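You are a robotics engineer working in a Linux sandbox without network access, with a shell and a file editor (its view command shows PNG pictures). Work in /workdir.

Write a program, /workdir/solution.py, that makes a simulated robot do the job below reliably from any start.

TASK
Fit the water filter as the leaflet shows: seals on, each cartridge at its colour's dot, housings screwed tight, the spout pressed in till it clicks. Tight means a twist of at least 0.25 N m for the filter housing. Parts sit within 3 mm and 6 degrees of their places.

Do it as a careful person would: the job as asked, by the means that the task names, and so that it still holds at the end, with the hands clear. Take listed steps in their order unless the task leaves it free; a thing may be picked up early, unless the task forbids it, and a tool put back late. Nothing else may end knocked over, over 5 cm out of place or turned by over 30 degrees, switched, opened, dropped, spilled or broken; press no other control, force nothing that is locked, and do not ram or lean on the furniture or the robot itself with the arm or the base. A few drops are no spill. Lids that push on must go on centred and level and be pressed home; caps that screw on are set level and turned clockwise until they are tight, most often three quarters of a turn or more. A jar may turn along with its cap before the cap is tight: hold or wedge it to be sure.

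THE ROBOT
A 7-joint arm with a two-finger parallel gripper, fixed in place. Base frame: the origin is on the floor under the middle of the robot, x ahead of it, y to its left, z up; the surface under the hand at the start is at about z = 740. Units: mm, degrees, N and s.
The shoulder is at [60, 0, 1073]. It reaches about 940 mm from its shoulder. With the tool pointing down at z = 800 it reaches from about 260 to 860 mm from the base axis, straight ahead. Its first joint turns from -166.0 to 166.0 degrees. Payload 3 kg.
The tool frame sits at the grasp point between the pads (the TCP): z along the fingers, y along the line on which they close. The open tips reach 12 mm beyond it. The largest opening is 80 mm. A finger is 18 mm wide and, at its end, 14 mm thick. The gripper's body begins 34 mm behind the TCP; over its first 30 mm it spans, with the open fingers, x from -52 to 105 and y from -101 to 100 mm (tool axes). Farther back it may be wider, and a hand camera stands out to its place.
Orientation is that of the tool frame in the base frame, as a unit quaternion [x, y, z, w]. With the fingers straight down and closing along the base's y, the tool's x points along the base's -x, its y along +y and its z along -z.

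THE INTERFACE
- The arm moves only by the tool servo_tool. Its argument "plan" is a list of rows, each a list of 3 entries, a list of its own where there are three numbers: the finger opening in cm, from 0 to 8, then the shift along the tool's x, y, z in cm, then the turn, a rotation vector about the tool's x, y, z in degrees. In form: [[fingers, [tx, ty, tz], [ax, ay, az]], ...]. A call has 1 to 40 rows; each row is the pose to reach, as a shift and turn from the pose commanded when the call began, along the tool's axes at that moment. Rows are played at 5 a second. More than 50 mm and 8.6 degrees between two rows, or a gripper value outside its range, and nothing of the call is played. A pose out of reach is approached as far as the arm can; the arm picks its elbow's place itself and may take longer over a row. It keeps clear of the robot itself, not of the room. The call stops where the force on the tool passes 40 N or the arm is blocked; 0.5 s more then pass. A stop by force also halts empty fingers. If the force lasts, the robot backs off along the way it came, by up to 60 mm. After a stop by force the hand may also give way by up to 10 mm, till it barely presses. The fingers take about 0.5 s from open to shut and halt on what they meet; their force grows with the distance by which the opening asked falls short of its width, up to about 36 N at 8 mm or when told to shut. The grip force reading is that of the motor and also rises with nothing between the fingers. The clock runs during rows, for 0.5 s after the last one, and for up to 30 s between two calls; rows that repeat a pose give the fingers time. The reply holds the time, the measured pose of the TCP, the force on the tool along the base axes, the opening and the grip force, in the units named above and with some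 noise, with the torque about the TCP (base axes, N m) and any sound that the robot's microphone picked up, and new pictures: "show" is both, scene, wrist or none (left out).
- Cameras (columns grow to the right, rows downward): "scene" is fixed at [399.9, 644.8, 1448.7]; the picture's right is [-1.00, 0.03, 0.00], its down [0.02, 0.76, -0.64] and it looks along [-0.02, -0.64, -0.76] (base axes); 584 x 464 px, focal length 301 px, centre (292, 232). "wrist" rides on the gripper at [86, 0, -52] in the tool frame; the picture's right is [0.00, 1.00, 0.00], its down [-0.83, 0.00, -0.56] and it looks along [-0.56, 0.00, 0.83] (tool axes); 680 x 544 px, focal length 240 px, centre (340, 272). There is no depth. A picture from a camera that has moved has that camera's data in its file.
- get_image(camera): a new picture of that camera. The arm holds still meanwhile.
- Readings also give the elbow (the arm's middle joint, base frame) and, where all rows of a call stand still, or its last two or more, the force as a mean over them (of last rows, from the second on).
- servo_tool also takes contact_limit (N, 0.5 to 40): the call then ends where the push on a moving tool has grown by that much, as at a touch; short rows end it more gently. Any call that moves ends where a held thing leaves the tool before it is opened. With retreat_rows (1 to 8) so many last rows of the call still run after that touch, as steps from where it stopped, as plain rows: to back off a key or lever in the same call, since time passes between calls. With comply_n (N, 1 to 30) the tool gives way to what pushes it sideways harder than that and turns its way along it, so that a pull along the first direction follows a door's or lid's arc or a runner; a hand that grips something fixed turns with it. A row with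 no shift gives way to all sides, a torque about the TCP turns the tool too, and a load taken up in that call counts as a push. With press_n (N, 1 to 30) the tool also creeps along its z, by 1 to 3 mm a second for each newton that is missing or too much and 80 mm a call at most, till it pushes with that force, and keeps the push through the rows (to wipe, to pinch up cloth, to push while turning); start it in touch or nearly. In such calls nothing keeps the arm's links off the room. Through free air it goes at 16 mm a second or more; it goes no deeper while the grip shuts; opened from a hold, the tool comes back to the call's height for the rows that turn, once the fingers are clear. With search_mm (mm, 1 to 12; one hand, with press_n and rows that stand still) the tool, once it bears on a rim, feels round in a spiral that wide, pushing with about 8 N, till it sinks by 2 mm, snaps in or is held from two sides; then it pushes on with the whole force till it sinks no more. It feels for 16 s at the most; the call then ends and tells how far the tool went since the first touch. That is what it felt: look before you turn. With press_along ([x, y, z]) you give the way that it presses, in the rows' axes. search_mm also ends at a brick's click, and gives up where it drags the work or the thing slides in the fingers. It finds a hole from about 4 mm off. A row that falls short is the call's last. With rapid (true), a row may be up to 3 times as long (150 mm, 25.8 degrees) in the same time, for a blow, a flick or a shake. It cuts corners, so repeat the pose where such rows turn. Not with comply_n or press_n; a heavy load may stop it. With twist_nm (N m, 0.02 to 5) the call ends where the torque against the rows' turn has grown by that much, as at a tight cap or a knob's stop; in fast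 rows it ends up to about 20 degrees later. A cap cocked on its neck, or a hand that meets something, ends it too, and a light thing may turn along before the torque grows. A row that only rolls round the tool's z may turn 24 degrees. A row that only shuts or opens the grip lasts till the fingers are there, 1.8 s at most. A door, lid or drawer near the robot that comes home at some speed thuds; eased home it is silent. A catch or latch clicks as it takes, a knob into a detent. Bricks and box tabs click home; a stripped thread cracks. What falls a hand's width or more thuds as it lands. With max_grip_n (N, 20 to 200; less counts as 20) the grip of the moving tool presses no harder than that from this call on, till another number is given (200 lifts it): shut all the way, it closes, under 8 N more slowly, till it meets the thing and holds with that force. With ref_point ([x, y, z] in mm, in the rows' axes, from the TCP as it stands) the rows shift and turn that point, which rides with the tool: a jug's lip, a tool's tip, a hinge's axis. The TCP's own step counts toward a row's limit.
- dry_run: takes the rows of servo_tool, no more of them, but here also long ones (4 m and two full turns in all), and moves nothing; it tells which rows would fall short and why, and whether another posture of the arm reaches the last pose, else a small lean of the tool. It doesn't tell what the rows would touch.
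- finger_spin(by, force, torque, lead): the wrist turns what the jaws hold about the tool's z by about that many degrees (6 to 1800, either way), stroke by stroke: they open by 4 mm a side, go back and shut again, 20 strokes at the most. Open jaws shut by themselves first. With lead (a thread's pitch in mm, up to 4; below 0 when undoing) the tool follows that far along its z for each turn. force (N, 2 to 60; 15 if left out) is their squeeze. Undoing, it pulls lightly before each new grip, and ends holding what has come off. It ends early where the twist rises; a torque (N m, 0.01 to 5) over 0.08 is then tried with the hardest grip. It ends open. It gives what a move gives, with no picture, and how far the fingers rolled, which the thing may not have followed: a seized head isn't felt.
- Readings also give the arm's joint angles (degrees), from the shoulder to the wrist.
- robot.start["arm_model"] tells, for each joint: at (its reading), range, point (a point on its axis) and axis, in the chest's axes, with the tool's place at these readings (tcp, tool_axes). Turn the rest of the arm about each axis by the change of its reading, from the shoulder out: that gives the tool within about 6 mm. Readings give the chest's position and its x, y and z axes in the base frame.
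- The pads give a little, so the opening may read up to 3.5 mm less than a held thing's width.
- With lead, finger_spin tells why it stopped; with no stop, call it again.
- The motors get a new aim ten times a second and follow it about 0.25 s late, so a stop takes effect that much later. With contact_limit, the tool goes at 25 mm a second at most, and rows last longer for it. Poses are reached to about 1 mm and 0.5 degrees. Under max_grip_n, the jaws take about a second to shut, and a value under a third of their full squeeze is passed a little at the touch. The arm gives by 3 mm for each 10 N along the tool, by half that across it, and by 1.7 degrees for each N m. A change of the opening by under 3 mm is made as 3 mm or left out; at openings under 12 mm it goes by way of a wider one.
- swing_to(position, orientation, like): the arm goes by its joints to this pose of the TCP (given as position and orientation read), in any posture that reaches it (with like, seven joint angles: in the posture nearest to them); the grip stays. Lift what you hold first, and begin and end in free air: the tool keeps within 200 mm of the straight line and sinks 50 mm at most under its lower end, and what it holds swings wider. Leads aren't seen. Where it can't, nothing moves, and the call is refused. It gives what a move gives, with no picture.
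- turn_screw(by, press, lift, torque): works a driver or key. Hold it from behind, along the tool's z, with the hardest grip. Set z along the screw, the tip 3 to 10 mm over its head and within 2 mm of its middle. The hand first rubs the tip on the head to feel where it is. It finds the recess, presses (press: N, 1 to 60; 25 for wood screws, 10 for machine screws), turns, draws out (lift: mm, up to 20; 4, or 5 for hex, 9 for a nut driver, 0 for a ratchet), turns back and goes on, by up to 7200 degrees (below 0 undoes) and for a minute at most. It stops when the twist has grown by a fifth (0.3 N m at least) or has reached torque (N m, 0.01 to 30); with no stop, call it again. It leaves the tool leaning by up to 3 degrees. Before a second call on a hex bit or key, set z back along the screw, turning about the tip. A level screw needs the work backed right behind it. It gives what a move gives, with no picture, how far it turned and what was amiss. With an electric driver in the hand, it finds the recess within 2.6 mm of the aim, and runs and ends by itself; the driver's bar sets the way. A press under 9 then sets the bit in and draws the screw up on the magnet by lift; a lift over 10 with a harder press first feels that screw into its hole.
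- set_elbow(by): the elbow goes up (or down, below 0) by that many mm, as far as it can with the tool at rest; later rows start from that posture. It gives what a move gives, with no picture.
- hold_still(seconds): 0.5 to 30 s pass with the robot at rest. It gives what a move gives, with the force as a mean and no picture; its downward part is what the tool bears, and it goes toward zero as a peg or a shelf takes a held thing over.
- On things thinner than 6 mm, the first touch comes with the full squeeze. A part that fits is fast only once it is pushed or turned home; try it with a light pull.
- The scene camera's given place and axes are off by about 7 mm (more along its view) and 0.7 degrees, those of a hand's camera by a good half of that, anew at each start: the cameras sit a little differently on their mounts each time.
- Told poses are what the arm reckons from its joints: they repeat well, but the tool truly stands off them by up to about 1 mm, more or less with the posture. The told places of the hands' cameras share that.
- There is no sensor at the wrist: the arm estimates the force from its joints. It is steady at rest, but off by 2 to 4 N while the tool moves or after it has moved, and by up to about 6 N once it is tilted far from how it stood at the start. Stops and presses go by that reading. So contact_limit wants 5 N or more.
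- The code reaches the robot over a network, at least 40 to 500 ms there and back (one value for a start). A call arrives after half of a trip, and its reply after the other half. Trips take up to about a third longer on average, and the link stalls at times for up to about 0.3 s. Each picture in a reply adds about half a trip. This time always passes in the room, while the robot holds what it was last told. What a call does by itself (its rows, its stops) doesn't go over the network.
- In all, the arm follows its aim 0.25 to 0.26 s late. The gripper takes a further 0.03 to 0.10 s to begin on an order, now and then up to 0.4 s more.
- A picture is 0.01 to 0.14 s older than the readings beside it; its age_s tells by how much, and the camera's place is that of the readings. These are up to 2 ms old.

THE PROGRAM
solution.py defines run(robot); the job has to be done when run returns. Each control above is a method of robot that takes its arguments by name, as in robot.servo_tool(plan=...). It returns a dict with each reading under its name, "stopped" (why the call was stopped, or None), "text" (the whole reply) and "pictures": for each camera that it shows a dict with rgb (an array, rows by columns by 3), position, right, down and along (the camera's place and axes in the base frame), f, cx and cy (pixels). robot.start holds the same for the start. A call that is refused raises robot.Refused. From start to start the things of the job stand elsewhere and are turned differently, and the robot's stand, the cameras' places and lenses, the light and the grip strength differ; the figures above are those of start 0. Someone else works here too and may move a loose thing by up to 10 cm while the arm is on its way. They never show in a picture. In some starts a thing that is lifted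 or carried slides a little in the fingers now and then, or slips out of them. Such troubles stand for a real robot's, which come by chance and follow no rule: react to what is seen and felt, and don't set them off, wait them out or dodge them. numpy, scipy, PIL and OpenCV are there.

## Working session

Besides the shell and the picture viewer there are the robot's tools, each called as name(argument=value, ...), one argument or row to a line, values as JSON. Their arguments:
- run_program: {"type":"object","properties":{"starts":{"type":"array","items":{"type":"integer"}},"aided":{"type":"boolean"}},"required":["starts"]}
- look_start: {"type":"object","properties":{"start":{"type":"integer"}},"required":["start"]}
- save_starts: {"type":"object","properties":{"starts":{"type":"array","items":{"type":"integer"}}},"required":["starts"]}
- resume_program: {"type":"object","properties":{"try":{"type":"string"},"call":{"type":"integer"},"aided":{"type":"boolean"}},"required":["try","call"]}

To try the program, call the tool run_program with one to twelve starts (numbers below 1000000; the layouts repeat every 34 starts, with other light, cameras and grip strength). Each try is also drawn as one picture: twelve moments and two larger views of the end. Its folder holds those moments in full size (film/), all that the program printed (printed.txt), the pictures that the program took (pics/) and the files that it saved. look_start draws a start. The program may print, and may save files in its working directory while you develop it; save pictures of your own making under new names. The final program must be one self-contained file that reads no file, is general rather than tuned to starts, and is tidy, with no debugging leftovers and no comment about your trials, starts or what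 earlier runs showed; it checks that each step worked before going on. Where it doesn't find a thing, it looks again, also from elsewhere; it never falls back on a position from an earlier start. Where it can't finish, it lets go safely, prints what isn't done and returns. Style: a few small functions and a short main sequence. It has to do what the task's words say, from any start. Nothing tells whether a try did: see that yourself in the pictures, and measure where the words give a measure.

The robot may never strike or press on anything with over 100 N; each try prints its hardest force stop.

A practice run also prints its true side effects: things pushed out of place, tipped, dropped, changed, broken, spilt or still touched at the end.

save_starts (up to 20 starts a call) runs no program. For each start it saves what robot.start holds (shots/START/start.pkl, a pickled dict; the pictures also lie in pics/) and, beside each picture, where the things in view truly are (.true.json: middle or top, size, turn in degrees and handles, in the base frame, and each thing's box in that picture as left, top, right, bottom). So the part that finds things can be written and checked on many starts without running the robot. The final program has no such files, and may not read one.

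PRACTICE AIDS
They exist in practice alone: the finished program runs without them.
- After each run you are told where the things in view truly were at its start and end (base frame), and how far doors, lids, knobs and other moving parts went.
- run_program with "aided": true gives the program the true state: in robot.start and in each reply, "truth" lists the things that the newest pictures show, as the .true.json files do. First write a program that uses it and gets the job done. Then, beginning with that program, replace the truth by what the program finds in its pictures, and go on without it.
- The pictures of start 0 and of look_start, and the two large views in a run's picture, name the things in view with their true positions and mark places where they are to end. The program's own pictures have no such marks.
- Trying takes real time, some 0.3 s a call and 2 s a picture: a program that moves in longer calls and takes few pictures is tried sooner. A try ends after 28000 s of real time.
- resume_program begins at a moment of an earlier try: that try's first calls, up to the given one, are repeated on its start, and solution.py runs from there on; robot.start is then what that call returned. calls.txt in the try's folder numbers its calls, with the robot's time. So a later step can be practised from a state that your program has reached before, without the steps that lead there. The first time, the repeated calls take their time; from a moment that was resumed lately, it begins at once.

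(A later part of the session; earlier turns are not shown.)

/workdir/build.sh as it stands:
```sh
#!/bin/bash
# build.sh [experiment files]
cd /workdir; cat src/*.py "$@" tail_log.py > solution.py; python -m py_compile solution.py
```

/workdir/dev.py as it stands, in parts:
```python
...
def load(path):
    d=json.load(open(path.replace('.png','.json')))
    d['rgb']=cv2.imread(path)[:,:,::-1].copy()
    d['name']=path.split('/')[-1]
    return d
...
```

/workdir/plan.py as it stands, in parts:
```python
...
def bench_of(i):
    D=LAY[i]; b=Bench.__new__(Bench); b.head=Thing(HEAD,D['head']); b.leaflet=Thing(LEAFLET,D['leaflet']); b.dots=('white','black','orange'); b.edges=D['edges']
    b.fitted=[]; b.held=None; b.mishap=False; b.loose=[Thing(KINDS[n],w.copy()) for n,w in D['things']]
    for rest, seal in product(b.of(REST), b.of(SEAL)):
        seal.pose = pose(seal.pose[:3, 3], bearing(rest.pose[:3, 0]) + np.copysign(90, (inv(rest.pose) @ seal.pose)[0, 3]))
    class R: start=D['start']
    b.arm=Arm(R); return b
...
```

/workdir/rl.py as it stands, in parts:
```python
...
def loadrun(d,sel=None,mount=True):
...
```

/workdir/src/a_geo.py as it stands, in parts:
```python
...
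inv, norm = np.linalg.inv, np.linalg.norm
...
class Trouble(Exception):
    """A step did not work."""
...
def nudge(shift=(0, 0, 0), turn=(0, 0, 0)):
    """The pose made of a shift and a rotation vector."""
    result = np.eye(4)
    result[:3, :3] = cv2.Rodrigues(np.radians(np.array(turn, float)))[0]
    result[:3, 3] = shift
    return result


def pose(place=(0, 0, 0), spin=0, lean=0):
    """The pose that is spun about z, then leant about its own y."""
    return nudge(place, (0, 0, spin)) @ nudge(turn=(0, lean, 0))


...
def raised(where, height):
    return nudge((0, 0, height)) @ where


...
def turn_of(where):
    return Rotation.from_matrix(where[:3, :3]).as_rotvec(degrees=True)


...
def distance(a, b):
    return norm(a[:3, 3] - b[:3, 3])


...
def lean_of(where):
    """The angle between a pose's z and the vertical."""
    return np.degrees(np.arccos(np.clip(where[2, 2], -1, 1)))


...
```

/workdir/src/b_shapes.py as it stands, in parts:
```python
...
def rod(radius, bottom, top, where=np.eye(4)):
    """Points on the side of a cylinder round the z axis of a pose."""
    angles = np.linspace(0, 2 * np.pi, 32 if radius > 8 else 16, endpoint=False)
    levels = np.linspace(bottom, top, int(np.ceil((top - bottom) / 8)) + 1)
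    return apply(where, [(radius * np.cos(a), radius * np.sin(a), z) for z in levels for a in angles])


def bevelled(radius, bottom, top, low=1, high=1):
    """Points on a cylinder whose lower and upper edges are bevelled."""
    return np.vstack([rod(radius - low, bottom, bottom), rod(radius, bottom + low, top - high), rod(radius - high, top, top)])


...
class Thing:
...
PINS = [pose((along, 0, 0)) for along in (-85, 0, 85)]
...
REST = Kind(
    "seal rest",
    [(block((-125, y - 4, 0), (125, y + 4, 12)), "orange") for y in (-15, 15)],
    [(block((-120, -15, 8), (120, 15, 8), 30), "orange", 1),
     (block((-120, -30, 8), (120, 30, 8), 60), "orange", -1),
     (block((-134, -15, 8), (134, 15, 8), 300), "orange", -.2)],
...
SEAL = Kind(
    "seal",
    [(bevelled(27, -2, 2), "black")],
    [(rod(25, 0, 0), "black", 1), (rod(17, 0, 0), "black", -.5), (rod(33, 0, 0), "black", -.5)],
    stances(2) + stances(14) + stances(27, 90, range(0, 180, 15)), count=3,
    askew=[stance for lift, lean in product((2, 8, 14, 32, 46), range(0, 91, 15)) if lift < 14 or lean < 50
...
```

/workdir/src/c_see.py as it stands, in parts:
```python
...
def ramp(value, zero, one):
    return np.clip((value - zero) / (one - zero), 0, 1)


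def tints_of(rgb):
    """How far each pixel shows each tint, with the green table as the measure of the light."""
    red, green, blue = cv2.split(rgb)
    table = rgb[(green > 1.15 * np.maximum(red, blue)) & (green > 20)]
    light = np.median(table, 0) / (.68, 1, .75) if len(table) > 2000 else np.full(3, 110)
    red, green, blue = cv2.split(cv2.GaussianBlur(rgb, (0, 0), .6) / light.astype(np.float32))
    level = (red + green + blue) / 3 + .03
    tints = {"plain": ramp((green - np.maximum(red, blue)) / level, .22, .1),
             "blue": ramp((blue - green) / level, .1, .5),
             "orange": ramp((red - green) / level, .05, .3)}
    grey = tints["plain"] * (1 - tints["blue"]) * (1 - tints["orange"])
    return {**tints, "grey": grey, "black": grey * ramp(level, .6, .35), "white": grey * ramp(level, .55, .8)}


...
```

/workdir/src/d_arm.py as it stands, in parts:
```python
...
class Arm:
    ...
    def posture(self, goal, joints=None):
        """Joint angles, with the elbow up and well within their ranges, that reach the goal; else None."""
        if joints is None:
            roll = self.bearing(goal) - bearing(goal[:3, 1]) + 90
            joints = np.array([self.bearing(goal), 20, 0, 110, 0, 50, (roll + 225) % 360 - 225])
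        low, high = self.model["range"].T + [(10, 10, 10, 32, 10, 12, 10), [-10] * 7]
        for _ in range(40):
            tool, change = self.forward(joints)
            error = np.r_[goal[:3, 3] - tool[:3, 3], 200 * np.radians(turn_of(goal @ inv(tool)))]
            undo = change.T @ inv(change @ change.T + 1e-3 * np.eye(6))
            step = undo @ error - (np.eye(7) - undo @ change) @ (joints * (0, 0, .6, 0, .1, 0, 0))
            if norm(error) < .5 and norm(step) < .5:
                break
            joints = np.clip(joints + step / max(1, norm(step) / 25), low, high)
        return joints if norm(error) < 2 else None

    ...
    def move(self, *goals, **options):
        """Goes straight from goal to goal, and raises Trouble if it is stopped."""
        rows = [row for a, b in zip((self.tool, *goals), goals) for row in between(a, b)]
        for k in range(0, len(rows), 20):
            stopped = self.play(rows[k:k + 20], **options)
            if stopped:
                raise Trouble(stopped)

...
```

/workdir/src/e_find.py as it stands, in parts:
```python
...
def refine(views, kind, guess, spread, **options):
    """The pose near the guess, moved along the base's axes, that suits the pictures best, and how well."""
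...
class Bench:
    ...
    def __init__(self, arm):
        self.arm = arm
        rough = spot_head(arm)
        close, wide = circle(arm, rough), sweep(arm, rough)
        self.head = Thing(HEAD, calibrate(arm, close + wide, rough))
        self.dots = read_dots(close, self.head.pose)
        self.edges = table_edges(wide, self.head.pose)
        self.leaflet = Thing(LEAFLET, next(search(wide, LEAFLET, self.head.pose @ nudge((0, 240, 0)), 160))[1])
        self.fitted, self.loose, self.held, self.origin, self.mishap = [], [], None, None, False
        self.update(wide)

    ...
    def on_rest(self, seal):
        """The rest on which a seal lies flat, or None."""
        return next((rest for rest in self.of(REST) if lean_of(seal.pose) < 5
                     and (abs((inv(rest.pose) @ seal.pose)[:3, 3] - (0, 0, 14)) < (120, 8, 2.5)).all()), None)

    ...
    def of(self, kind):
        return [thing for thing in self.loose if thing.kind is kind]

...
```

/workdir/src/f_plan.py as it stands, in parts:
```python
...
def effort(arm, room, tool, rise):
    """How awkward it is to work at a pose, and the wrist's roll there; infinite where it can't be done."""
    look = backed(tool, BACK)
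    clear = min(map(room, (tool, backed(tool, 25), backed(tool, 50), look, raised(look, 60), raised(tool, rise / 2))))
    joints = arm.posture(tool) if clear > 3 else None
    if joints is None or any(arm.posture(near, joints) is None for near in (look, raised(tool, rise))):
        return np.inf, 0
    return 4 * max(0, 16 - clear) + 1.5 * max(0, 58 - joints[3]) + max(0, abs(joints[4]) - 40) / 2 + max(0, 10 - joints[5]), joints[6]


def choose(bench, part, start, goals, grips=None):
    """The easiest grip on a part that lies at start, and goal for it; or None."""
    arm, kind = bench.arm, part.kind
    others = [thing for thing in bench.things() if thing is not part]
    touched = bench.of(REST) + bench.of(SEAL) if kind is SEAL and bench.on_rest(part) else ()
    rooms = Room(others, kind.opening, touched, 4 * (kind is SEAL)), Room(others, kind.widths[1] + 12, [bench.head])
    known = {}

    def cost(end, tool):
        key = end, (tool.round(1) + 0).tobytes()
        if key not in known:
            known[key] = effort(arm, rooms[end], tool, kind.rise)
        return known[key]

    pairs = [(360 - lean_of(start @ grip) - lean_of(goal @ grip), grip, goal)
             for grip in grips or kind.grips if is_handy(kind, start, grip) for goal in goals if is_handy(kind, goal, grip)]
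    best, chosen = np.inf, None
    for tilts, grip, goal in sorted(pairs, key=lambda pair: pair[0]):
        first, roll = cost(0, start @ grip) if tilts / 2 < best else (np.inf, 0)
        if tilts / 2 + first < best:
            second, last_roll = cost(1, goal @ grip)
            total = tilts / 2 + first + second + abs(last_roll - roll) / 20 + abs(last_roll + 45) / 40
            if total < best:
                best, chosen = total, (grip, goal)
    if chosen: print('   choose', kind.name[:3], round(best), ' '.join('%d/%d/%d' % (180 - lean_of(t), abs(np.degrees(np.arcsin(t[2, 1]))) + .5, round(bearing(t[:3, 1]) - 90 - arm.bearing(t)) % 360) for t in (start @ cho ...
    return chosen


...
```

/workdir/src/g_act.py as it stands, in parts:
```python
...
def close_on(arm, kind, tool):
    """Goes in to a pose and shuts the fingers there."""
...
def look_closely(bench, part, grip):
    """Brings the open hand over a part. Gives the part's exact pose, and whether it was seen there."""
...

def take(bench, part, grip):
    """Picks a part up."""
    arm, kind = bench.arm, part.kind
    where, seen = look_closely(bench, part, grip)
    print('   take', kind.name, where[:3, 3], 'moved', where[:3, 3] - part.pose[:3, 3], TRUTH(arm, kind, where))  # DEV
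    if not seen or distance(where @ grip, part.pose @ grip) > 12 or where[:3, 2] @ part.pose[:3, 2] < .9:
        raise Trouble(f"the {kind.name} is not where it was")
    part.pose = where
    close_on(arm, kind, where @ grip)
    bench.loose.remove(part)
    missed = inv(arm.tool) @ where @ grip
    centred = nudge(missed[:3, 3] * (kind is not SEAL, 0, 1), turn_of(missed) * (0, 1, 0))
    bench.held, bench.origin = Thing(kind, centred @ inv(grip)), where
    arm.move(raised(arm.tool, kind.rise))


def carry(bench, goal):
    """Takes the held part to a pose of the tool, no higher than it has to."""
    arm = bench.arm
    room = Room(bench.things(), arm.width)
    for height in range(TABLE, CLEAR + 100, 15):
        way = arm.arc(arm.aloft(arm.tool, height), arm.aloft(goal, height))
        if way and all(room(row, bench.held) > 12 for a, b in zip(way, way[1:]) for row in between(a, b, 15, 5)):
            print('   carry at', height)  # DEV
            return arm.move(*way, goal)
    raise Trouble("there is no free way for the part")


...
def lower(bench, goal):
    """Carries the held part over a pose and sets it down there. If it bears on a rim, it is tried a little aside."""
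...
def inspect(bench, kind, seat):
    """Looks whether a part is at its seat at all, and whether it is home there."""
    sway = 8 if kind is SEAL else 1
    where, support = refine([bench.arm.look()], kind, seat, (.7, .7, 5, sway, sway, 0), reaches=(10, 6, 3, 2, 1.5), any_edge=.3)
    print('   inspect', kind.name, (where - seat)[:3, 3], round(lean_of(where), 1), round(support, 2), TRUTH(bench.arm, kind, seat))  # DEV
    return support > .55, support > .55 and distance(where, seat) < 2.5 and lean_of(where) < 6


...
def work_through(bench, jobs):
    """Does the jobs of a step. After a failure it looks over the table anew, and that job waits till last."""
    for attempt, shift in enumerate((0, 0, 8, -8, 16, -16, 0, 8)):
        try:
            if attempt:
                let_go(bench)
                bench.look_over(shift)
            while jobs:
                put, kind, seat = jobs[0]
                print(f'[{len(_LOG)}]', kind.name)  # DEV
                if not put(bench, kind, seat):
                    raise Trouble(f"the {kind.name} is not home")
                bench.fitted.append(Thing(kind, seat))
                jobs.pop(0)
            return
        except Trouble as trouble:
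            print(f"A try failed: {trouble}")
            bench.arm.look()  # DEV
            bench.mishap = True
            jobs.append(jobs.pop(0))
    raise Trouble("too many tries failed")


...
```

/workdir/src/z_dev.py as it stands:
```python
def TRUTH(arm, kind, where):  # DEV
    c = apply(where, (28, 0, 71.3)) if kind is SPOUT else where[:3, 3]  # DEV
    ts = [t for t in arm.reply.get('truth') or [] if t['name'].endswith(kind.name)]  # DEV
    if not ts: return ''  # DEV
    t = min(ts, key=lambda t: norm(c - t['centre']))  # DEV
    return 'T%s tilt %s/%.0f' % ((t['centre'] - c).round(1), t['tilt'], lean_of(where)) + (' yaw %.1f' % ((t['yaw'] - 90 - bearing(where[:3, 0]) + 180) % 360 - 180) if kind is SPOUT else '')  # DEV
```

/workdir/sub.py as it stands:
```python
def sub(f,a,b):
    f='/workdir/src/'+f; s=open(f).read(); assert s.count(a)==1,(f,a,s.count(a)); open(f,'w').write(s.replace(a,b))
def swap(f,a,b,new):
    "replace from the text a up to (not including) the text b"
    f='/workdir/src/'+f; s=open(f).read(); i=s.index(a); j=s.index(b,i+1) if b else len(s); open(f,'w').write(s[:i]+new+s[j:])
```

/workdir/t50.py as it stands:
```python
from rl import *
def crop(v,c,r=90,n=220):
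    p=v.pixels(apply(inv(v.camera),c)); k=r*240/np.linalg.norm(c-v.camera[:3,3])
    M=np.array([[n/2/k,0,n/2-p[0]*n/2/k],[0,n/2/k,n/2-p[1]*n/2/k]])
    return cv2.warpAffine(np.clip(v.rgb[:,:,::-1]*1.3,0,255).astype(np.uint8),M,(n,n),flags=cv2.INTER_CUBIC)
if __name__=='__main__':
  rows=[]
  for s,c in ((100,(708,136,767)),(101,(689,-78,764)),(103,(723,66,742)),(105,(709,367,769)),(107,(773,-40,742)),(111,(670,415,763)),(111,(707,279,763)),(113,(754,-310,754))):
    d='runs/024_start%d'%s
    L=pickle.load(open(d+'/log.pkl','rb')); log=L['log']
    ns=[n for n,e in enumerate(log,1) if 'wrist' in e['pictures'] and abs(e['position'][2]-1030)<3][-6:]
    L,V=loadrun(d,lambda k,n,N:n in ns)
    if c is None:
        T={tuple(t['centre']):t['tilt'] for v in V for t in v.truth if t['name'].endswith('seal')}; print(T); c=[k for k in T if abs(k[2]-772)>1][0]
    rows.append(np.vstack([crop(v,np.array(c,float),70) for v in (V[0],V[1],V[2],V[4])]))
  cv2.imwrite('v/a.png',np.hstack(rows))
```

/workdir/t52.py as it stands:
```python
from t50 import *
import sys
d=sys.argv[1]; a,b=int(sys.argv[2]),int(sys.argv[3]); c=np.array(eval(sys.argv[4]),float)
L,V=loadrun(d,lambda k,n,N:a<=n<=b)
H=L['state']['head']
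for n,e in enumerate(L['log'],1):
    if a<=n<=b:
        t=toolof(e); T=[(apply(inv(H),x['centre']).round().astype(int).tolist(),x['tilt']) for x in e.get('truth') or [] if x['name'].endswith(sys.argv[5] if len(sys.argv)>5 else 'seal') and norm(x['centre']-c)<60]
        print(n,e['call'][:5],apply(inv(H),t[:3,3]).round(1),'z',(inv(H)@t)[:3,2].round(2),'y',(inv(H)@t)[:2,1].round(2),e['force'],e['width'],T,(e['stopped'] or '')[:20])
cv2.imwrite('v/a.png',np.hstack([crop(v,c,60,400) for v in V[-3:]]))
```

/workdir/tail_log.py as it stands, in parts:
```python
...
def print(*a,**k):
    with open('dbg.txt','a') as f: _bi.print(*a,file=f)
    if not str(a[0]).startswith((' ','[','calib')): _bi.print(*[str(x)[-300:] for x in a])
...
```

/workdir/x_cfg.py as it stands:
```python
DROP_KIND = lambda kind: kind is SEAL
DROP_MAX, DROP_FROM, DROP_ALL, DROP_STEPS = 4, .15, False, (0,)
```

View /workdir/v/a.png

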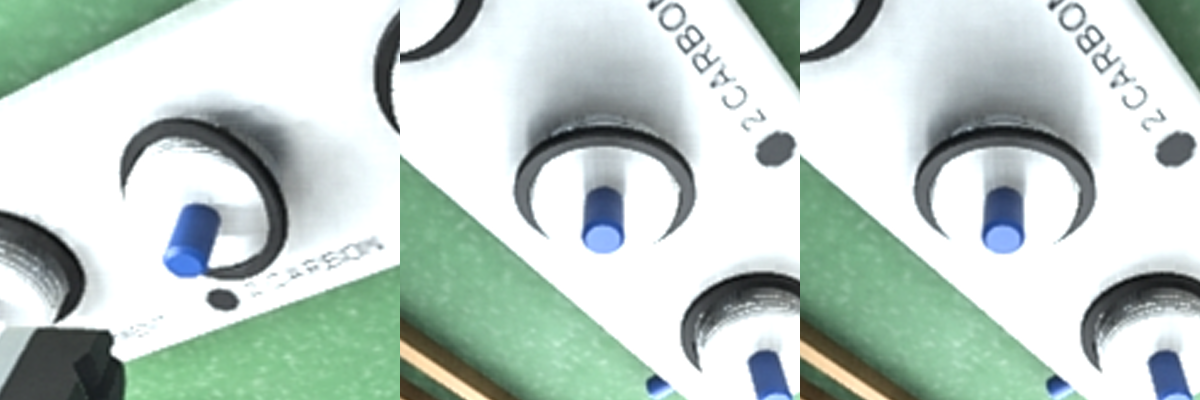

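```bash
cd /workdir; export OMP_NUM_THREADS=1 OPENBLAS_NUM_THREADS=1; python - <<'E'
from sub import *
sub('c_see.py','''    return {**tints, "grey": grey, "black": grey * ramp(level, .6, .35), "white": grey * ramp(level, .55, .8)}''',
'''    black, value = grey * ramp(level, .6, .35), cv2.GaussianBlur(rgb.max(2), (0, 0), .6) + 3
    thin = ramp(value / cv2.morphologyEx(value, cv2.MORPH_CLOSE, np.ones((7, 7))), .8, .55)
    return {**tints, "grey": grey, "black": black, "dark": np.maximum(black, thin), "white": grey * ramp(level, .55, .8)}''')
sub('b_shapes.py','''    [(bevelled(27, -2, 2), "black")],
    [(rod(25, 0, 0), "black", 1), (rod(17, 0, 0), "black", -.5), (rod(33, 0, 0), "black", -.5)],''','''    [(bevelled(27, -2, 2), "dark")],
    [(rod(25, 0, 0), "dark", 1), (rod(17, 0, 0), "dark", -.5), (rod(33, 0, 0), "dark", -.5)],''')
sub('d_arm.py','''[(10, 10, 10, 32, 10, 12, 10), [-10] * 7]''','''[(10, 10, 10, 32, 10, 12, 4), (-10, -10, -10, -10, -10, -10, -4)]''')
sub('f_plan.py','''    return 4 * max(0, 16 - clear) + 1.5 * max(0, 58 - joints[3]) + max(0, abs(joints[4]) - 40) / 2 + max(0, 10 - joints[5]), joints[6]''',
'''    strains = 16 - clear, 58 - joints[3], abs(joints[4]) - 40, 10 - joints[5], abs(joints[6] + 45) - 142
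    return np.maximum(strains, 0) @ (4, 1.5, .5, 1, 6), joints[6]''')
sub('f_plan.py','''    touched = bench.of(REST) + bench.of(SEAL) if kind is SEAL and bench.on_rest(part) else ()
''','''    spaced = [seal for seal in bench.of(SEAL) if distance(seal.pose, part.pose) > 75]
    touched = bench.of(REST) + spaced if kind is SEAL and bench.on_rest(part) else ()
''')
sub('f_plan.py','''            known[key] = effort(arm, rooms[end], tool, kind.rise)
        return known[key]
''','''            known[key] = effort(arm, rooms[end], tool, kind.rise)
        return known[key]

    def misses(tool):
        return sum(distance(tool, miss) < 15 and abs(np.diag(inv(miss) @ tool)).min() > .94 for miss in bench.misses)
''')
sub('f_plan.py','''            total = tilts / 2 + first + second + abs(last_roll - roll) / 20 + abs(last_roll + 45) / 40''',
'''            total = tilts / 2 + first + second + abs(last_roll - roll) / 20 + abs(last_roll + 45) / 40 + 60 * misses(start @ grip)''')
sub('e_find.py','''        self.fitted, self.loose, self.held, self.origin, self.mishap = [], [], None, None, False
''','''        self.fitted, self.loose, self.held, self.origin = [], [], None, None
        self.mishap, self.misses = False, []    # whether anything has failed, and the tool's poses in failed grips
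''')
swap('g_act.py','def take(','def carry(','''def take(bench, part, grip):
    """Picks a part up, unless a close look shows that it lies otherwise. Tells whether it did."""
    arm, kind, expected = bench.arm, part.kind, part.pose
    where, seen = look_closely(bench, part, grip)
    print('   take', kind.name, where[:3, 3], 'moved', where[:3, 3] - part.pose[:3, 3], TRUTH(arm, kind, where))  # DEV
    if not seen:
        raise Trouble(f"the {kind.name} is not where it was")
    part.pose = where
    if distance(where @ grip, expected @ grip) > 12 or where[:3, 2] @ expected[:3, 2] < .95:
        return False
    bench.misses.append(where @ grip)
    close_on(arm, kind, where @ grip)
    bench.misses.pop()
    bench.loose.remove(part)
    missed = inv(arm.tool) @ where @ grip
    centred = nudge(missed[:3, 3] * (kind is not SEAL, 0, 1), turn_of(missed) * (0, 1, 0))
    bench.held, bench.origin = Thing(kind, centred @ inv(grip)), where
    arm.move(raised(arm.tool, kind.rise))
    return True


''')
sub('g_act.py','''        take(bench, part, grip)
        lower(bench, goal)''','''        if not take(bench, part, grip):
            continue
        lower(bench, goal)''')
sub('g_act.py','''enumerate((0, 0, 8, -8, 16, -16, 0, 8)):''','''enumerate((0, 0, 8, -8, 16, -16) * 2):''')
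E
sed -i 's/b.mishap=False;/b.mishap=False; b.misses=[];/; s/bench.loose.remove(part)$/bench.loose.remove(part); return True/' plan.py
cat > t58.py <<'E'
from rl import *
from multiprocessing import Pool
def one(d):
    L=pickle.load(open(d+'/log.pkl','rb')); log=L['log']; H=L['state'].get('head'); out=[]
    if H is None: return out
    seats=[raised(H@p,32) for p in PINS]
    def seat_of(e):
        for s in seats:
            r=np.array(e['position'])-s[:3,3]
            if norm(r[:2])<36 and 80<r[2]<115 and e['width']>60: return s
    ns=[n for n,e in enumerate(log,1) if 'wrist' in e['pictures'] and seat_of(e) is not None and e.get('truth')]
    for n in ns:
        e=log[n-1]; s=seat_of(e)
        if any(norm(np.array(t['centre'])[:2]-s[:2,3])<15 and not t['name'].endswith('seal') for t in e['truth']): continue
        L,V=loadrun(d,lambda k,m,N:m==n); v=V[0]
        T=[t for t in e['truth'] if t['name'].endswith('seal') and norm(np.array(t['centre'])[:2]-s[:2,3])<12]
        row=[d[5:],n,T[0]['centre'][2]-772 if T else -1]
        for tint in ('black','dark'):
            SEAL.pieces[0]=(SEAL.pieces[0][0],tint)
            w,su=refine([v],SEAL,s,(.7,.7,5,8,8,0),reaches=(10,6,3,2,1.5),any_edge=.3); row+=[round(su,2),round(distance(w,s),1),round(lean_of(w))]
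        out.append(row)
    return out
with Pool(2) as p: R=sum(p.map(one,sorted(glob.glob('runs/02[0345]*'))),[])
for name,f in (('absent',lambda z:z==-1),('home',lambda z:z in(0,1)),('hang',lambda z:z>1)):
    A=np.array([r[3:] for r in R if f(r[2])]); print(name,len(A),'min',A.min(0),'max',A.max(0))
    if name=='hang': print(A)
E
timeout 570 python t58.py
```

```text
absent 142 min [0.05 0.3  0.   0.05 0.2  0.  ] max [ 0.38  4.1  11.    0.37  4.4  11.  ]
home 54 min [0.68 0.2  0.   0.68 0.2  0.  ] max [0.95 1.3  6.   0.97 1.4  6.  ]
hang 16 min [ 0.34  2.7   7.    0.61  6.3  12.  ] max [ 1.   9.4 19.   1.   9.5 19. ]
[[ 1.    7.5  17.    1.    7.5  17.  ]
 [ 1.    7.5  17.    1.    7.5  17.  ]
 [ 0.95  7.6  16.    0.97  7.6  16.  ]
 [ 0.65  2.7   7.    1.    7.8  19.  ]
 [ 0.61  9.4  13.    0.61  9.4  13.  ]
 [ 0.63  9.4  12.    0.63  9.4  12.  ]
 [ 0.94  6.3  15.    1.    6.3  15.  ]
 [ 1.    6.8  18.    1.    6.8  18.  ]
 [ 0.89  8.2  17.    0.93  8.2  16.  ]
 [ 1.    8.3  16.    1.    8.3  16.  ]
 [ 0.89  8.4  17.    0.9   8.4  16.  ]
 [ 0.89  8.4  17.    0.9   8.4  16.  ]
 [ 1.    7.8  19.    1.    7.8  19.  ]
 [ 0.52  8.5  16.    0.84  9.5  19.  ]
 [ 0.34  3.6   7.    0.84  9.5  19.  ]
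 [ 0.94  9.1  17.    0.99  9.1  17.  ]]
```

```bash
cd /workdir; python - <<'E'
from sub import *
sub('g_act.py','''    return support > .55, support > .55 and distance(where, seat) < 2.5 and lean_of(where) < 6''','''    return support > .5, support > .5 and distance(where, seat) < 2.5 and lean_of(where) < 4.5 + sway / 2''')
E
./build.sh x_cfg.py x_drop.py
```

```text
(no output)
```

run_program(
  starts=[1,3,5,9,10,11,12,13],
  aided=true,
)

```text
start 1: the program ran to its end; ended at 721 s after 311 calls; force stops 0; side effects: none; picture: runs/026_start1/film.png
truly, at the start (base frame, mm): black seal middle [787.0, 219.0, 754.0], turned -94.0 degrees; white cartridge middle [539.0, 395.0, 775.0], turned -154.0 degrees; black seal middle [781.0, 140.0, 754.0], turned -94.0 degrees; black cartridge middle [722.0, 303.0, 775.0], turned 169.0 degrees; black seal middle [775.0, 60.0, 754.0], turned -94.0 degrees; orange cartridge middle [433.0, 203.0, 775.0], turned -19.0 degrees; filter housing middle [441.0, -174.0, 767.0], turned -173.0 degrees; filter housing middle [532.0, -344.0, 767.0], turned -10.0 degrees; filter housing middle [677.0, -261.0, 767.0], turned -85.0 degrees; spout middle [760.0, -146.0, 818.0], turned 18.0 degrees
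truly, at the end (base frame, mm): black seal middle [638.0, 5.0, 772.0], turned -69.0 degrees; white cartridge middle [539.0, 395.0, 775.0], turned -154.0 degrees; black seal middle [639.0, 91.0, 772.0], turned -90.0 degrees; black cartridge middle [722.0, 303.0, 775.0], turned 169.0 degrees; black seal middle [638.0, 175.0, 772.0], turned -94.0 degrees; orange cartridge middle [433.0, 203.0, 775.0], turned -19.0 degrees; filter housing middle [441.0, -174.0, 767.0], turned -173.0 degrees; filter housing middle [532.0, -344.0, 767.0], turned -10.0 degrees; filter housing middle [677.0, -261.0, 767.0], turned -85.0 degrees; spout middle [760.0, -146.0, 818.0], turned 18.0 degrees; spout stand middle [751.0, -118.0, 754.0], turned -72.0 degrees; seal rest middle [783.0, 141.0, 746.0], turned -94.0 degrees; leaflet middle [932.0, 29.0, 873.0], turned -90.0 degrees
A try failed: dropped
A try failed: dropped
A try failed: dropped
all done; drops 3

start 3: the program ran to its end; ended at 947 s after 437 calls; force stops 0; side effects: none; picture: runs/026_start3/film.png
truly, at the start (base frame, mm): black seal middle [749.0, 404.0, 754.0], turned -90.0 degrees; white cartridge middle [566.0, 543.0, 775.0], turned -131.0 degrees; black seal middle [749.0, 324.0, 754.0], turned -90.0 degrees; black cartridge middle [724.0, 496.0, 775.0], turned 178.0 degrees; black seal middle [749.0, 244.0, 754.0], turned -90.0 degrees; orange cartridge middle [504.0, 444.0, 775.0], turned 180.0 degrees; filter housing middle [487.0, 85.0, 767.0], turned -4.0 degrees; filter housing middle [563.0, -40.0, 767.0], turned -168.0 degrees; filter housing middle [690.0, 16.0, 767.0], turned 84.0 degrees; spout middle [750.0, 95.0, 818.0], turned -4.0 degrees
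truly, at the end (base frame, mm): black seal middle [637.0, 205.0, 772.0], turned 91.0 degrees; white cartridge middle [566.0, 543.0, 775.0], turned -131.0 degrees; black seal middle [638.0, 289.0, 772.0], turned -89.0 degrees; black cartridge middle [373.0, 536.0, 775.0], turned -139.0 degrees; black seal middle [638.0, 375.0, 772.0], turned 166.0 degrees; orange cartridge middle [504.0, 444.0, 775.0], turned 180.0 degrees; filter housing middle [487.0, 85.0, 767.0], turned -4.0 degrees; filter housing middle [563.0, -40.0, 767.0], turned -168.0 degrees; filter housing middle [690.0, 16.0, 767.0], turned 84.0 degrees; spout middle [750.0, 95.0, 818.0], turned -4.0 degrees; spout stand middle [752.0, 125.0, 754.0], turned -94.0 degrees; seal rest middle [749.0, 327.0, 746.0], turned -90.0 degrees; leaflet middle [917.0, 226.0, 873.0], turned -89.0 degrees
A try failed: dropped
A try failed: dropped
A try failed: dropped
A try failed: dropped
all done; drops 4

start 5: the program ran to its end; ended at 565 s after 286 calls; force stops 2, the hardest at 47 N; side effects: none; picture: runs/026_start5/film.png
truly, at the start (base frame, mm): black seal middle [822.0, 184.0, 754.0], turned -90.0 degrees; white cartridge middle [705.0, 335.0, 775.0], turned -96.0 degrees; black seal middle [822.0, 104.0, 754.0], turned -90.0 degrees; black cartridge middle [577.0, 238.0, 775.0], turned -109.0 degrees; black seal middle [822.0, 24.0, 754.0], turned -90.0 degrees; orange cartridge middle [518.0, 158.0, 775.0], turned 160.0 degrees; filter housing middle [553.0, -242.0, 767.0], turned 40.0 degrees; filter housing middle [769.0, -383.0, 767.0], turned -15.0 degrees; filter housing middle [768.0, -263.0, 767.0], turned 48.0 degrees; spout middle [802.0, -145.0, 818.0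], turned 7.0 degrees
truly, at the end (base frame, mm): black seal middle [689.0, 125.0, 772.0], turned -114.0 degrees; white cartridge middle [705.0, 335.0, 775.0], turned -96.0 degrees; black seal middle [688.0, 41.0, 772.0], turned -91.0 degrees; black cartridge middle [577.0, 238.0, 775.0], turned -109.0 degrees; black seal middle [689.0, -44.0, 772.0], turned -129.0 degrees; orange cartridge middle [518.0, 158.0, 775.0], turned 160.0 degrees; filter housing middle [553.0, -242.0, 767.0], turned 40.0 degrees; filter housing middle [769.0, -383.0, 767.0], turned -15.0 degrees; filter housing middle [768.0, -263.0, 767.0], turned 48.0 degrees; spout middle [802.0, -145.0, 818.0], turned 7.0 degrees; seal rest middle [822.0, 104.0, 746.0], turned -90.0 degrees; spout stand middle [799.0, -116.0, 754.0], turned -83.0 degrees; leaflet middle [976.0, -31.0, 873.0], turned -92.0 degrees
A try failed: dropped
A try failed: stopped in row 2: the force on the tool passed its limit at 47 N (the readings are from after the stop); the commanded pose is now the measured one
A try failed: stopped in row 2: the force on the tool passed its limit at 47 N (the readings are from after the stop); the commanded pose is now the measured one
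A try failed: dropped
A try failed: dropped
all done; drops 3

start 9: the program ran to its end; ended at 868 s after 399 calls; force stops 0; side effects: none; picture: runs/026_start9/film.png
truly, at the start (base frame, mm): black seal middle [738.0, 476.0, 754.0], turned -96.0 degrees; white cartridge middle [436.0, 483.0, 775.0], turned -35.0 degrees; black seal middle [729.0, 396.0, 754.0], turned -96.0 degrees; black cartridge middle [659.0, 505.0, 775.0], turned 21.0 degrees; black seal middle [721.0, 317.0, 754.0], turned -96.0 degrees; orange cartridge middle [519.0, 362.0, 775.0], turned -170.0 degrees; filter housing middle [555.0, 69.0, 767.0], turned -171.0 degrees; filter housing middle [524.0, -74.0, 767.0], turned 154.0 degrees; filter housing middle [723.0, -26.0, 790.0], turned -70.0 degrees; spout middle [757.0, 97.0, 818.0], turned 11.0 degrees
truly, at the end (base frame, mm): 
A try failed: dropped
A try failed: dropped
A try failed: the hand met something on its way to the seal
A try failed: the hand met something on its way to the seal
A try failed: no seal was found
A try failed: dropped
all done; drops 3

start 10: the program ran to its end; ended at 1323 s after 616 calls; force stops 0; side effects: none; picture: runs/026_start10/film.png
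truly, at the start (base frame, mm): black seal middle [730.0, 307.0, 754.0], turned -80.0 degrees; white cartridge middle [637.0, 493.0, 775.0], turned -125.0 degrees; black seal middle [745.0, 228.0, 754.0], turned -80.0 degrees; black cartridge middle [702.0, 401.0, 775.0], turned 42.0 degrees; black seal middle [759.0, 150.0, 754.0], turned -80.0 degrees; orange cartridge middle [512.0, 414.0, 775.0], turned -48.0 degrees; filter housing middle [515.0, -66.0, 767.0], turned -24.0 degrees; filter housing middle [563.0, -202.0, 767.0], turned -156.0 degrees; filter housing middle [743.0, -127.0, 767.0], turned -39.0 degrees; spout middle [732.0, 10.0, 818.0], turned 6.0 degrees; spout stand middle [729.0, 40.0, 754.0], turned -84.0 degrees; seal rest middle [745.0, 228.0, 746.0], turned -80.0 degrees
truly, at the end (base frame, mm): black seal middle [638.0, 274.0, 772.0], turned -34.0 degrees; white cartridge middle [637.0, 493.0, 775.0], turned -125.0 degrees; black seal middle [638.0, 189.0, 772.0], turned -91.0 degrees; black cartridge middle [702.0, 401.0, 775.0], turned 42.0 degrees; black seal middle [639.0, 105.0, 772.0], turned -85.0 degrees; orange cartridge middle [512.0, 414.0, 775.0], turned -48.0 degrees; filter housing middle [515.0, -66.0, 767.0], turned -24.0 degrees; filter housing middle [563.0, -202.0, 767.0], turned -156.0 degrees; filter housing middle [743.0, -127.0, 767.0], turned -39.0 degrees; spout middle [732.0, 10.0, 818.0], turned 6.0 degrees; seal rest middle [744.0, 226.0, 746.0], turned -80.0 degrees; spout stand middle [729.0, 40.0, 754.0], turned -84.0 degrees; leaflet middle [922.0, 185.0, 873.0], turned -91.0 degrees
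A try failed: dropped
A try failed: stopped in row 2: the held thing left the tool; the commanded pose is now the measured one
A try failed: dropped
A try failed: dropped
A try failed: the grip on the seal reads 0.0 mm
A try failed: the grip on the seal reads 0.0 mm
A try failed: the grip on the seal reads 0.0 mm
A try failed: dropped
all done; drops 4

start 11: the program ran to its end; ended at 1182 s after 558 calls; force stops 0; side effects: none; picture: runs/026_start11/film.png
truly, at the start (base frame, mm): black seal middle [846.0, -197.0, 754.0], turned -128.0 degrees; white cartridge middle [833.0, 28.0, 775.0], turned 25.0 degrees; black seal middle [797.0, -260.0, 754.0], turned -128.0 degrees; black cartridge middle [848.0, -98.0, 775.0], turned -129.0 degrees; black seal middle [747.0, -323.0, 754.0], turned -128.0 degrees; orange cartridge middle [671.0, 19.0, 775.0], turned 52.0 degrees; filter housing middle [509.0, -252.0, 767.0], turned -121.0 degrees; filter housing middle [394.0, -408.0, 767.0], turned -84.0 degrees; filter housing middle [562.0, -477.0, 790.0], turned -118.0 degrees; spout middle [642.0, -419.0, 818.0], turned -47.0 degrees
truly, at the end (base frame, mm): black seal middle [692.0, -211.0, 772.0], turned -135.0 degrees; white cartridge middle [833.0, 28.0, 775.0], turned 25.0 degrees; black seal middle [666.0, -350.0, 747.0], turned -169.0 degrees; black cartridge middle [848.0, -98.0, 775.0], turned -129.0 degrees; black seal middle [752.0, -151.0, 772.0], turned -107.0 degrees; orange cartridge middle [671.0, 19.0, 775.0], turned 52.0 degrees; filter housing middle [509.0, -252.0, 767.0], turned -121.0 degrees; filter housing middle [394.0, -408.0, 767.0], turned -84.0 degrees; filter housing middle [446.0, -583.0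, 790.0], turned -135.0 degrees; spout middle [642.0, -419.0, 818.0], turned -47.0 degrees; spout stand middle [663.0, -398.0, 754.0], turned -137.0 degrees; seal rest middle [798.0, -260.0, 746.0], turned -128.0 degrees; leaflet middle [819.0, -480.0, 873.0], turned -138.0 degrees
A try failed: dropped
A try failed: dropped
A try failed: there is no way to take the seal
A try failed: there is no way to take the seal
A try failed: there is no way to take the seal
A try failed: there is no way to take the seal
A try failed: there is no way to take the seal
A try failed: there is no way to take the seal
A try failed: there is no way to take the seal
A try failed: there is no way to take the seal
A try failed: there is no way to take the seal
A try failed: there is no way to take the seal
FAILED too many tries failed

start 12: the program ran to its end; ended at 331 s after 180 calls; force stops 0; side effects: none; picture: runs/026_start12/film.png
truly, at the start (base frame, mm): black seal middle [760.0, 366.0, 754.0], turned -90.0 degrees; white cartridge middle [541.0, 451.0, 775.0], turned -14.0 degrees; black seal middle [760.0, 286.0, 754.0], turned -90.0 degrees; black cartridge middle [660.0, 387.0, 775.0], turned -112.0 degrees; black seal middle [761.0, 206.0, 754.0], turned -90.0 degrees; orange cartridge middle [468.0, 280.0, 775.0], turned -77.0 degrees; filter housing middle [461.0, 110.0, 767.0], turned -15.0 degrees; filter housing middle [584.0, -211.0, 767.0], turned 171.0 degrees; filter housing middle [707.0, -93.0, 767.0], turned 90.0 degrees; spout middle [723.0, 9.0, 818.0], turned -13.0 degrees
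truly, at the end (base frame, mm): black seal middle [637.0, 275.0, 772.0], turned -92.0 degrees; white cartridge middle [541.0, 451.0, 775.0], turned -14.0 degrees; black seal middle [638.0, 190.0, 772.0], turned -90.0 degrees; black cartridge middle [660.0, 387.0, 775.0], turned -112.0 degrees; black seal middle [638.0, 106.0, 772.0], turned -91.0 degrees; orange cartridge middle [468.0, 280.0, 775.0], turned -77.0 degrees; filter housing middle [461.0, 110.0, 767.0], turned -15.0 degrees; filter housing middle [584.0, -211.0, 767.0], turned 171.0 degrees; filter housing middle [707.0, -93.0, 767.0], turned 90.0 degrees; spout middle [723.0, 9.0, 818.0], turned -13.0 degrees; spout stand middle [729.0, 38.0, 754.0], turned -103.0 degrees; seal rest middle [759.0, 285.0, 746.0], turned -89.0 degrees; leaflet middle [918.0, 37.0, 873.0], turned -87.0 degrees
A try failed: dropped
A try failed: dropped
all done; drops 2

start 13: the program ran to its end; ended at 331 s after 185 calls; force stops 0; side effects: none; picture: runs/026_start13/film.png
truly, at the start (base frame, mm): black seal middle [768.0, 454.0, 754.0], turned -109.0 degrees; white cartridge middle [648.0, 675.0, 775.0], turned 20.0 degrees; black seal middle [742.0, 378.0, 754.0], turned -109.0 degrees; black cartridge middle [705.0, 594.0, 775.0], turned 120.0 degrees; black seal middle [715.0, 303.0, 754.0], turned -109.0 degrees; orange cartridge middle [530.0, 583.0, 775.0], turned -159.0 degrees; filter housing middle [453.0, 81.0, 767.0], turned 73.0 degrees; filter housing middle [618.0, -139.0, 767.0], turned -135.0 degrees; filter housing middle [717.0, -4.0, 767.0], turned -128.0 degrees; spout middle [749.0, 113.0, 818.0], turned 2.0 degrees
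truly, at the end (base frame, mm): black seal middle [638.0, 376.0, 772.0], turned -118.0 degrees; white cartridge middle [648.0, 675.0, 775.0], turned 20.0 degrees; black seal middle [638.0, 291.0, 772.0], turned -117.0 degrees; black cartridge middle [705.0, 594.0, 775.0], turned 120.0 degrees; black seal middle [638.0, 205.0, 772.0], turned -119.0 degrees; orange cartridge middle [530.0, 583.0, 775.0], turned -159.0 degrees; filter housing middle [453.0, 81.0, 767.0], turned 73.0 degrees; filter housing middle [618.0, -139.0, 767.0], turned -135.0 degrees; spout middle [749.0, 113.0, 818.0], turned 2.0 degrees; spout stand middle [748.0, 142.0, 754.0], turned -88.0 degrees; seal rest middle [741.0, 375.0, 746.0], turned -109.0 degrees; leaflet middle [929.0, 265.0, 873.0], turned -89.0 degrees
A try failed: dropped
A try failed: dropped
all done; drops 2
```

```bash
cd /workdir; f() { grep -v "carry at\|spout in stand\|inspect\|support" runs/026_start$1/dbg.txt | sed -e "s/, ('\(hou\|whi\).*//; s/   loose \[('sea', [-0-9, ]*), ('spo', [-0-9, ]*),/ L/" | cut -c1-140; }; f 5 | grep -B5 "passed its limit" | head -16; echo; f 9 | grep -B5 "hand met\|no seal" | head -24; echo; f 10 | grep -B5 "reads 0" | head -24; echo; f 11 | head -30 | tail -22
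```

```text
 L ('sea', -109, 91, 8, 15), ('sea', 17, 133, 12, 4), ('sea', -63, 133, 12, 3)
[76] seal
   choose sea 1 0/0/5 0/0/10
   take seal [819.93 104.29 754.  ] moved [0.87 0.28 0.  ] T[ 2.1 -0.3  0. ] tilt 0/0
   lowered [ 0.43 -0.72 -2.41] [0.5, -1.0, 3.2] T[ 1.3 -1.4  0.4] tilt 0/0
   #98 servo_tool [694.3  -1.1 809.1] 44.4 stopped in row 2: the force on the tool passed its limit at 47 N (the readings are from af 
A try failed: stopped in row 2: the force on the tool passed its limit at 47 N (the readings are from after the stop); the commanded pose is
   #101 servo_tool [695.2 -15.9 811.3] 73.4 stopped in row 2: the force on the tool passed its limit at 47 N (the readings are from af 
A try failed: stopped in row 2: the force on the tool passed its limit at 47 N (the readings are from after the stop); the commanded pose is

 L ('sea', -26, 83, 14, 0)
[158] seal
   choose sea 2 0/0/136 0/0/134
   take seal [722.76 316.35 754.  ] moved [0.97 0.   0.  ] T[-0.8  0.6  0. ] tilt 0/0
   #167 servo_tool [730.5 339.3 773.2] 20.0 stopped in row 8: the force on the tool changed by as much as was asked; the commanded pos 
A try failed: the hand met something on its way to the seal
 L ('sea', -26, 84, 14, 0)
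[205] seal
   choose sea 3 0/0/158 0/0/154
   take seal [722.91 316.92 754.  ] moved [0.89 0.58 0.  ] T[-0.9  0.1  0. ] tilt 0/0
   #217 servo_tool [721.  340.9 773.3] 20.0 stopped in row 9: the force on the tool changed by as much as was asked; the commanded pos 
A try failed: the hand met something on its way to the seal
--
[255] seal
   choose sea 3 0/0/161 0/0/160
   take seal [723.36 316.85 754.  ] moved [0.85 0.03 0.  ] T[-1.4  0.1  0. ] tilt 0/0
   lowered [ 0.24 -0.12 -1.9 ] [0.4, -1.4, 4.7] T[-0.5 -1.  -0.1] tilt 0/0
[279] seal
A try failed: no seal was found

A try failed: dropped
 L ('sea', -110, 71, 14, 15)
[316] seal
   choose sea 69 19/0/329 19/0/318
   take seal [710.48 299.8  754.47] moved [ 0.51 -0.27  0.  ] T[-0.5  0.2  2.5] tilt 14/15
A try failed: the grip on the seal reads 0.0 mm
 L ('sea', -108, 73, 14, 15)
[367] seal
[371] seal
   choose sea 127 19/0/330 19/0/320
   take seal [710.58 297.88 754.47] moved [-0.57 -0.55  0.  ] T[1.4 1.1 2.5] tilt 14/15
A try failed: the grip on the seal reads 0.0 mm
--
   lowered [ 0.2  -0.37 -4.1 ] [-1.8, 0.7, 0.6] T[ 1.6 -0.1  1.6] tilt 14/15
 L ('sea', -129, -250, 2, 0)
   choose sea 0 0/0/37 0/0/40
   take seal [388.36 319.31 742.  ] moved [-0.26 -0.38  0.  ] T[-0.4  0.7  0. ] tilt 0/0
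   #489 servo_tool [412.  314.7 752.3] 19.4 stopped in row 10: the force on the tool changed by as much as was asked; the commanded po 
A try failed: the grip on the seal reads 0.0 mm

[81] seal
   choose sea 22 0/0/146 0/0/144
   take seal [ 842.52 -193.42  754.  ] moved [ 1.09 -0.45  0.  ] T[-0.5  0.4  0. ] tilt 0/0
   #103 servo_tool [ 672.1 -224.5  799.2] 5.4 stopped in row 11: the force on the tool changed by as much as was asked; the commanded po 
   lowered [ 0.4  -0.65 -0.1 ] [1.3, -0.9, 1.7] T[-0.5  0.   0.2] tilt 0/0
[107] seal
   choose sea 2 0/0/128 0/0/128
   take seal [ 797.07 -260.57  754.  ] moved [ 0.48 -1.37  0.  ] T[-0.1 -0.4  0. ] tilt 0/0
   DROPPED [((0, 0, 32), 0), ((117, 80, 7), 170), ((41, 119, 14), 0)]
A try failed: dropped
 L ('sea', 41, 119, 14, 0), ('sea', 117, 80, 6, 11)
[162] seal
   choose sea 6 0/0/312 0/0/322
   take seal [ 747.67 -323.34  754.  ] moved [-0.04 -0.28  0.  ] T[-0.7 -0.7  0. ] tilt 0/0
   #176 servo_tool [ 770.7 -134.6  798.6] 5.4 stopped in row 11: the force on the tool changed by as much as was asked; the commanded po 
   lowered [ 0.03 -0.52 -1.  ] [0.2, -2.0, 3.0] T[ 0.8  0.7 -0. ] tilt 0/0
[180] seal
   choose hou 15 15/0/45 15/0/41
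   take housing [ 562.58 -476.9   790.  ] moved [-0.24 -0.51  0.  ] T[-0.6 -0.1  0. ] tilt 0/0
   held [ 0.23  0.32  0.08  0.1   0.27 -0.2 ] 0.83 0.83 T[-0.5 -0.3  0. ] tilt 0/0
   #203 servo_tool [ 446.3 -584.1  829.3] 52.5 stopped in row 13: the force on the tool changed by as much as was asked; the commanded po 
   lowered [-0.65 -0.4  -0.24] [0.6, -2.5, 0.6] T[ 0.  -0.4  0.2] tilt 0/0
```

```bash
cd /workdir; python t52.py runs/026_start5 93 101 "(689,0,781)" | cut -c1-150; cp v/a.png v/b.png; echo; grep -A1 DROPPED runs/026_start9/dbg.txt | head -5 | cut -c1-100;  python t52.py runs/026_start9 160 167 "(722,316,754)" | tail -1; cp v/a.png v/c.png; python t52.py runs/026_start10 318 330 "(710,299,756)" | tail -6| cut -c1-150; cp v/a.png v/d.png;  python t52.py runs/026_start10 480 492 "(388,319,742)" | tail -5| cut -c1-150; python -c "
import cv2,numpy as np
cv2.imwrite('v/a.png',np.hstack([cv2.imread('v/%s.png'%k)[:,:400] for k in 'cd']+[cv2.imread('v/d.png')[:,-400:]]))"
```

```text
93 servo [ 23.8   4.4 108.1] z [ 0. -0. -1.] y [-0.98 -0.19] [0.5, 0.2, -0.2] 5.4 [] 
94 servo [ 23.8   4.5 107.1] z [-0.   -0.01 -1.  ] y [-0.98 -0.19] [0.5, -0.2, -0.9] 5.4 [] 
95 servo [24.8  5.1 57.5] z [ 0. -0. -1.] y [-0.98 -0.19] [0.5, -1.0, 3.2] 5.4 [([2, 2, 47], 0)] 
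96 servo [28.   5.6 57.5] z [-0. -0. -1.] y [-0.98 -0.19] [2.1, -1.2, 0.1] 12.2 [([2, 2, 46], 1)] 
97 servo [26.8  5.9 67.8] z [ 0.01 -0.   -1.  ] y [-0.98 -0.18] [15.0, 2.7, -30.3] 12.4 [([1, 2, 51], 15)] 
98 servo [42.2  8.1 69.1] z [ 0.02  0.01 -1.  ] y [-0.99 -0.17] [2.2, -0.1, -0.4] 44.4 [([1, 2, 51], 14)] stopped in row 2: th
99 servo [57.2 10.4 71. ] z [ 0.04  0.01 -1.  ] y [-0.99 -0.15] [9.3, -29.2, -0.3] 74.6 [([0, 2, 32], 0)] 
100 servo [57.2 10.4 71. ] z [ 0.04  0.01 -1.  ] y [-0.99 -0.15] [9.2, -29.2, -0.3] 74.6 [([0, 2, 32], 0)] 
101 servo [57.   9.  71.3] z [ 0.05  0.01 -1.  ] y [-0.99 -0.14] [-0.2, -3.7, -0.4] 73.4 [([0, 2, 32], 0)] stopped in row 2: th

   DROPPED [((-163, 85, 14), 0), ((-107, 91, 14), 0), ((-27, 82, 14), 0)]
A try failed: dropped
--
   DROPPED [((-52, 78, 17), 7), ((0, -1, 32), 0), ((-26, 83, 14), 0)]
A try failed: dropped
167 servo [-49.   92.1  33.2] z [ 0.01  0.   -1.  ] y [ 0.95 -0.3 ] [0.6, 0.8, 2.3] 20.0 [([-53, 79, 19], 0), ([-27, 84, 14], 0)] stopped in row 8: th
325 servo [-87.9  91.4  73.7] z [ 0.06 -0.34 -0.94] y [-0.98 -0.18] [-0.3, 0.8, -2.0] 23.5 [([-110, 72, 17], 14)] 
326 servo [-87.9  91.5  72.7] z [ 0.06 -0.34 -0.94] y [-0.98 -0.18] [-0.6, 0.9, -1.2] 20.5 [([-110, 72, 17], 14)] 
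327 servo [-84.6  75.7  30.3] z [ 0.06 -0.33 -0.94] y [-0.98 -0.19] [0.3, 1.7, 0.9] 20.5 [([-110, 72, 17], 14)] 
328 servo [-85.3  76.3  30.5] z [ 0.06 -0.34 -0.94] y [-0.98 -0.18] [-0.3, 1.6, 0.0] 20.5 [([-110, 72, 17], 14)] 
329 servo [-85.6  76.8  31.5] z [ 0.06 -0.34 -0.94] y [-0.98 -0.18] [-0.6, 1.7, 1.9] 0.0 [([-108, 73, 22], 18)] 
330 servo [-85.5  76.8  31.5] z [ 0.06 -0.34 -0.94] y [-0.98 -0.18] [-0.5, 1.9, 1.8] 0.0 [([-108, 73, 22], 18)] 
488 servo [-123.1 -225.9   57.7] z [ 0. -0. -1.] y [-0.19 -0.98] [-1.4, 0.7, -1.0] 19.4 [] 
489 servo [-124.5 -226.5   12.3] z [ 0. -0. -1.] y [-0.19 -0.98] [0.3, 0.4, 0.7] 19.4 [] stopped in row 10: t
490 servo [-124.6 -226.4   12.5] z [-0.  0. -1.] y [-0.2  -0.98] [0.5, 0.4, 0.6] 0.0 [] 
491 servo [-124.6 -226.4   12.4] z [-0.  0. -1.] y [-0.2  -0.98] [0.4, 0.6, 0.6] 0.0 [] 
492 servo [-124.6 -226.4   12.5] z [-0.  0. -1.] y [-0.2  -0.98] [0.4, 0.5, 0.6] 0.0 [] 
```

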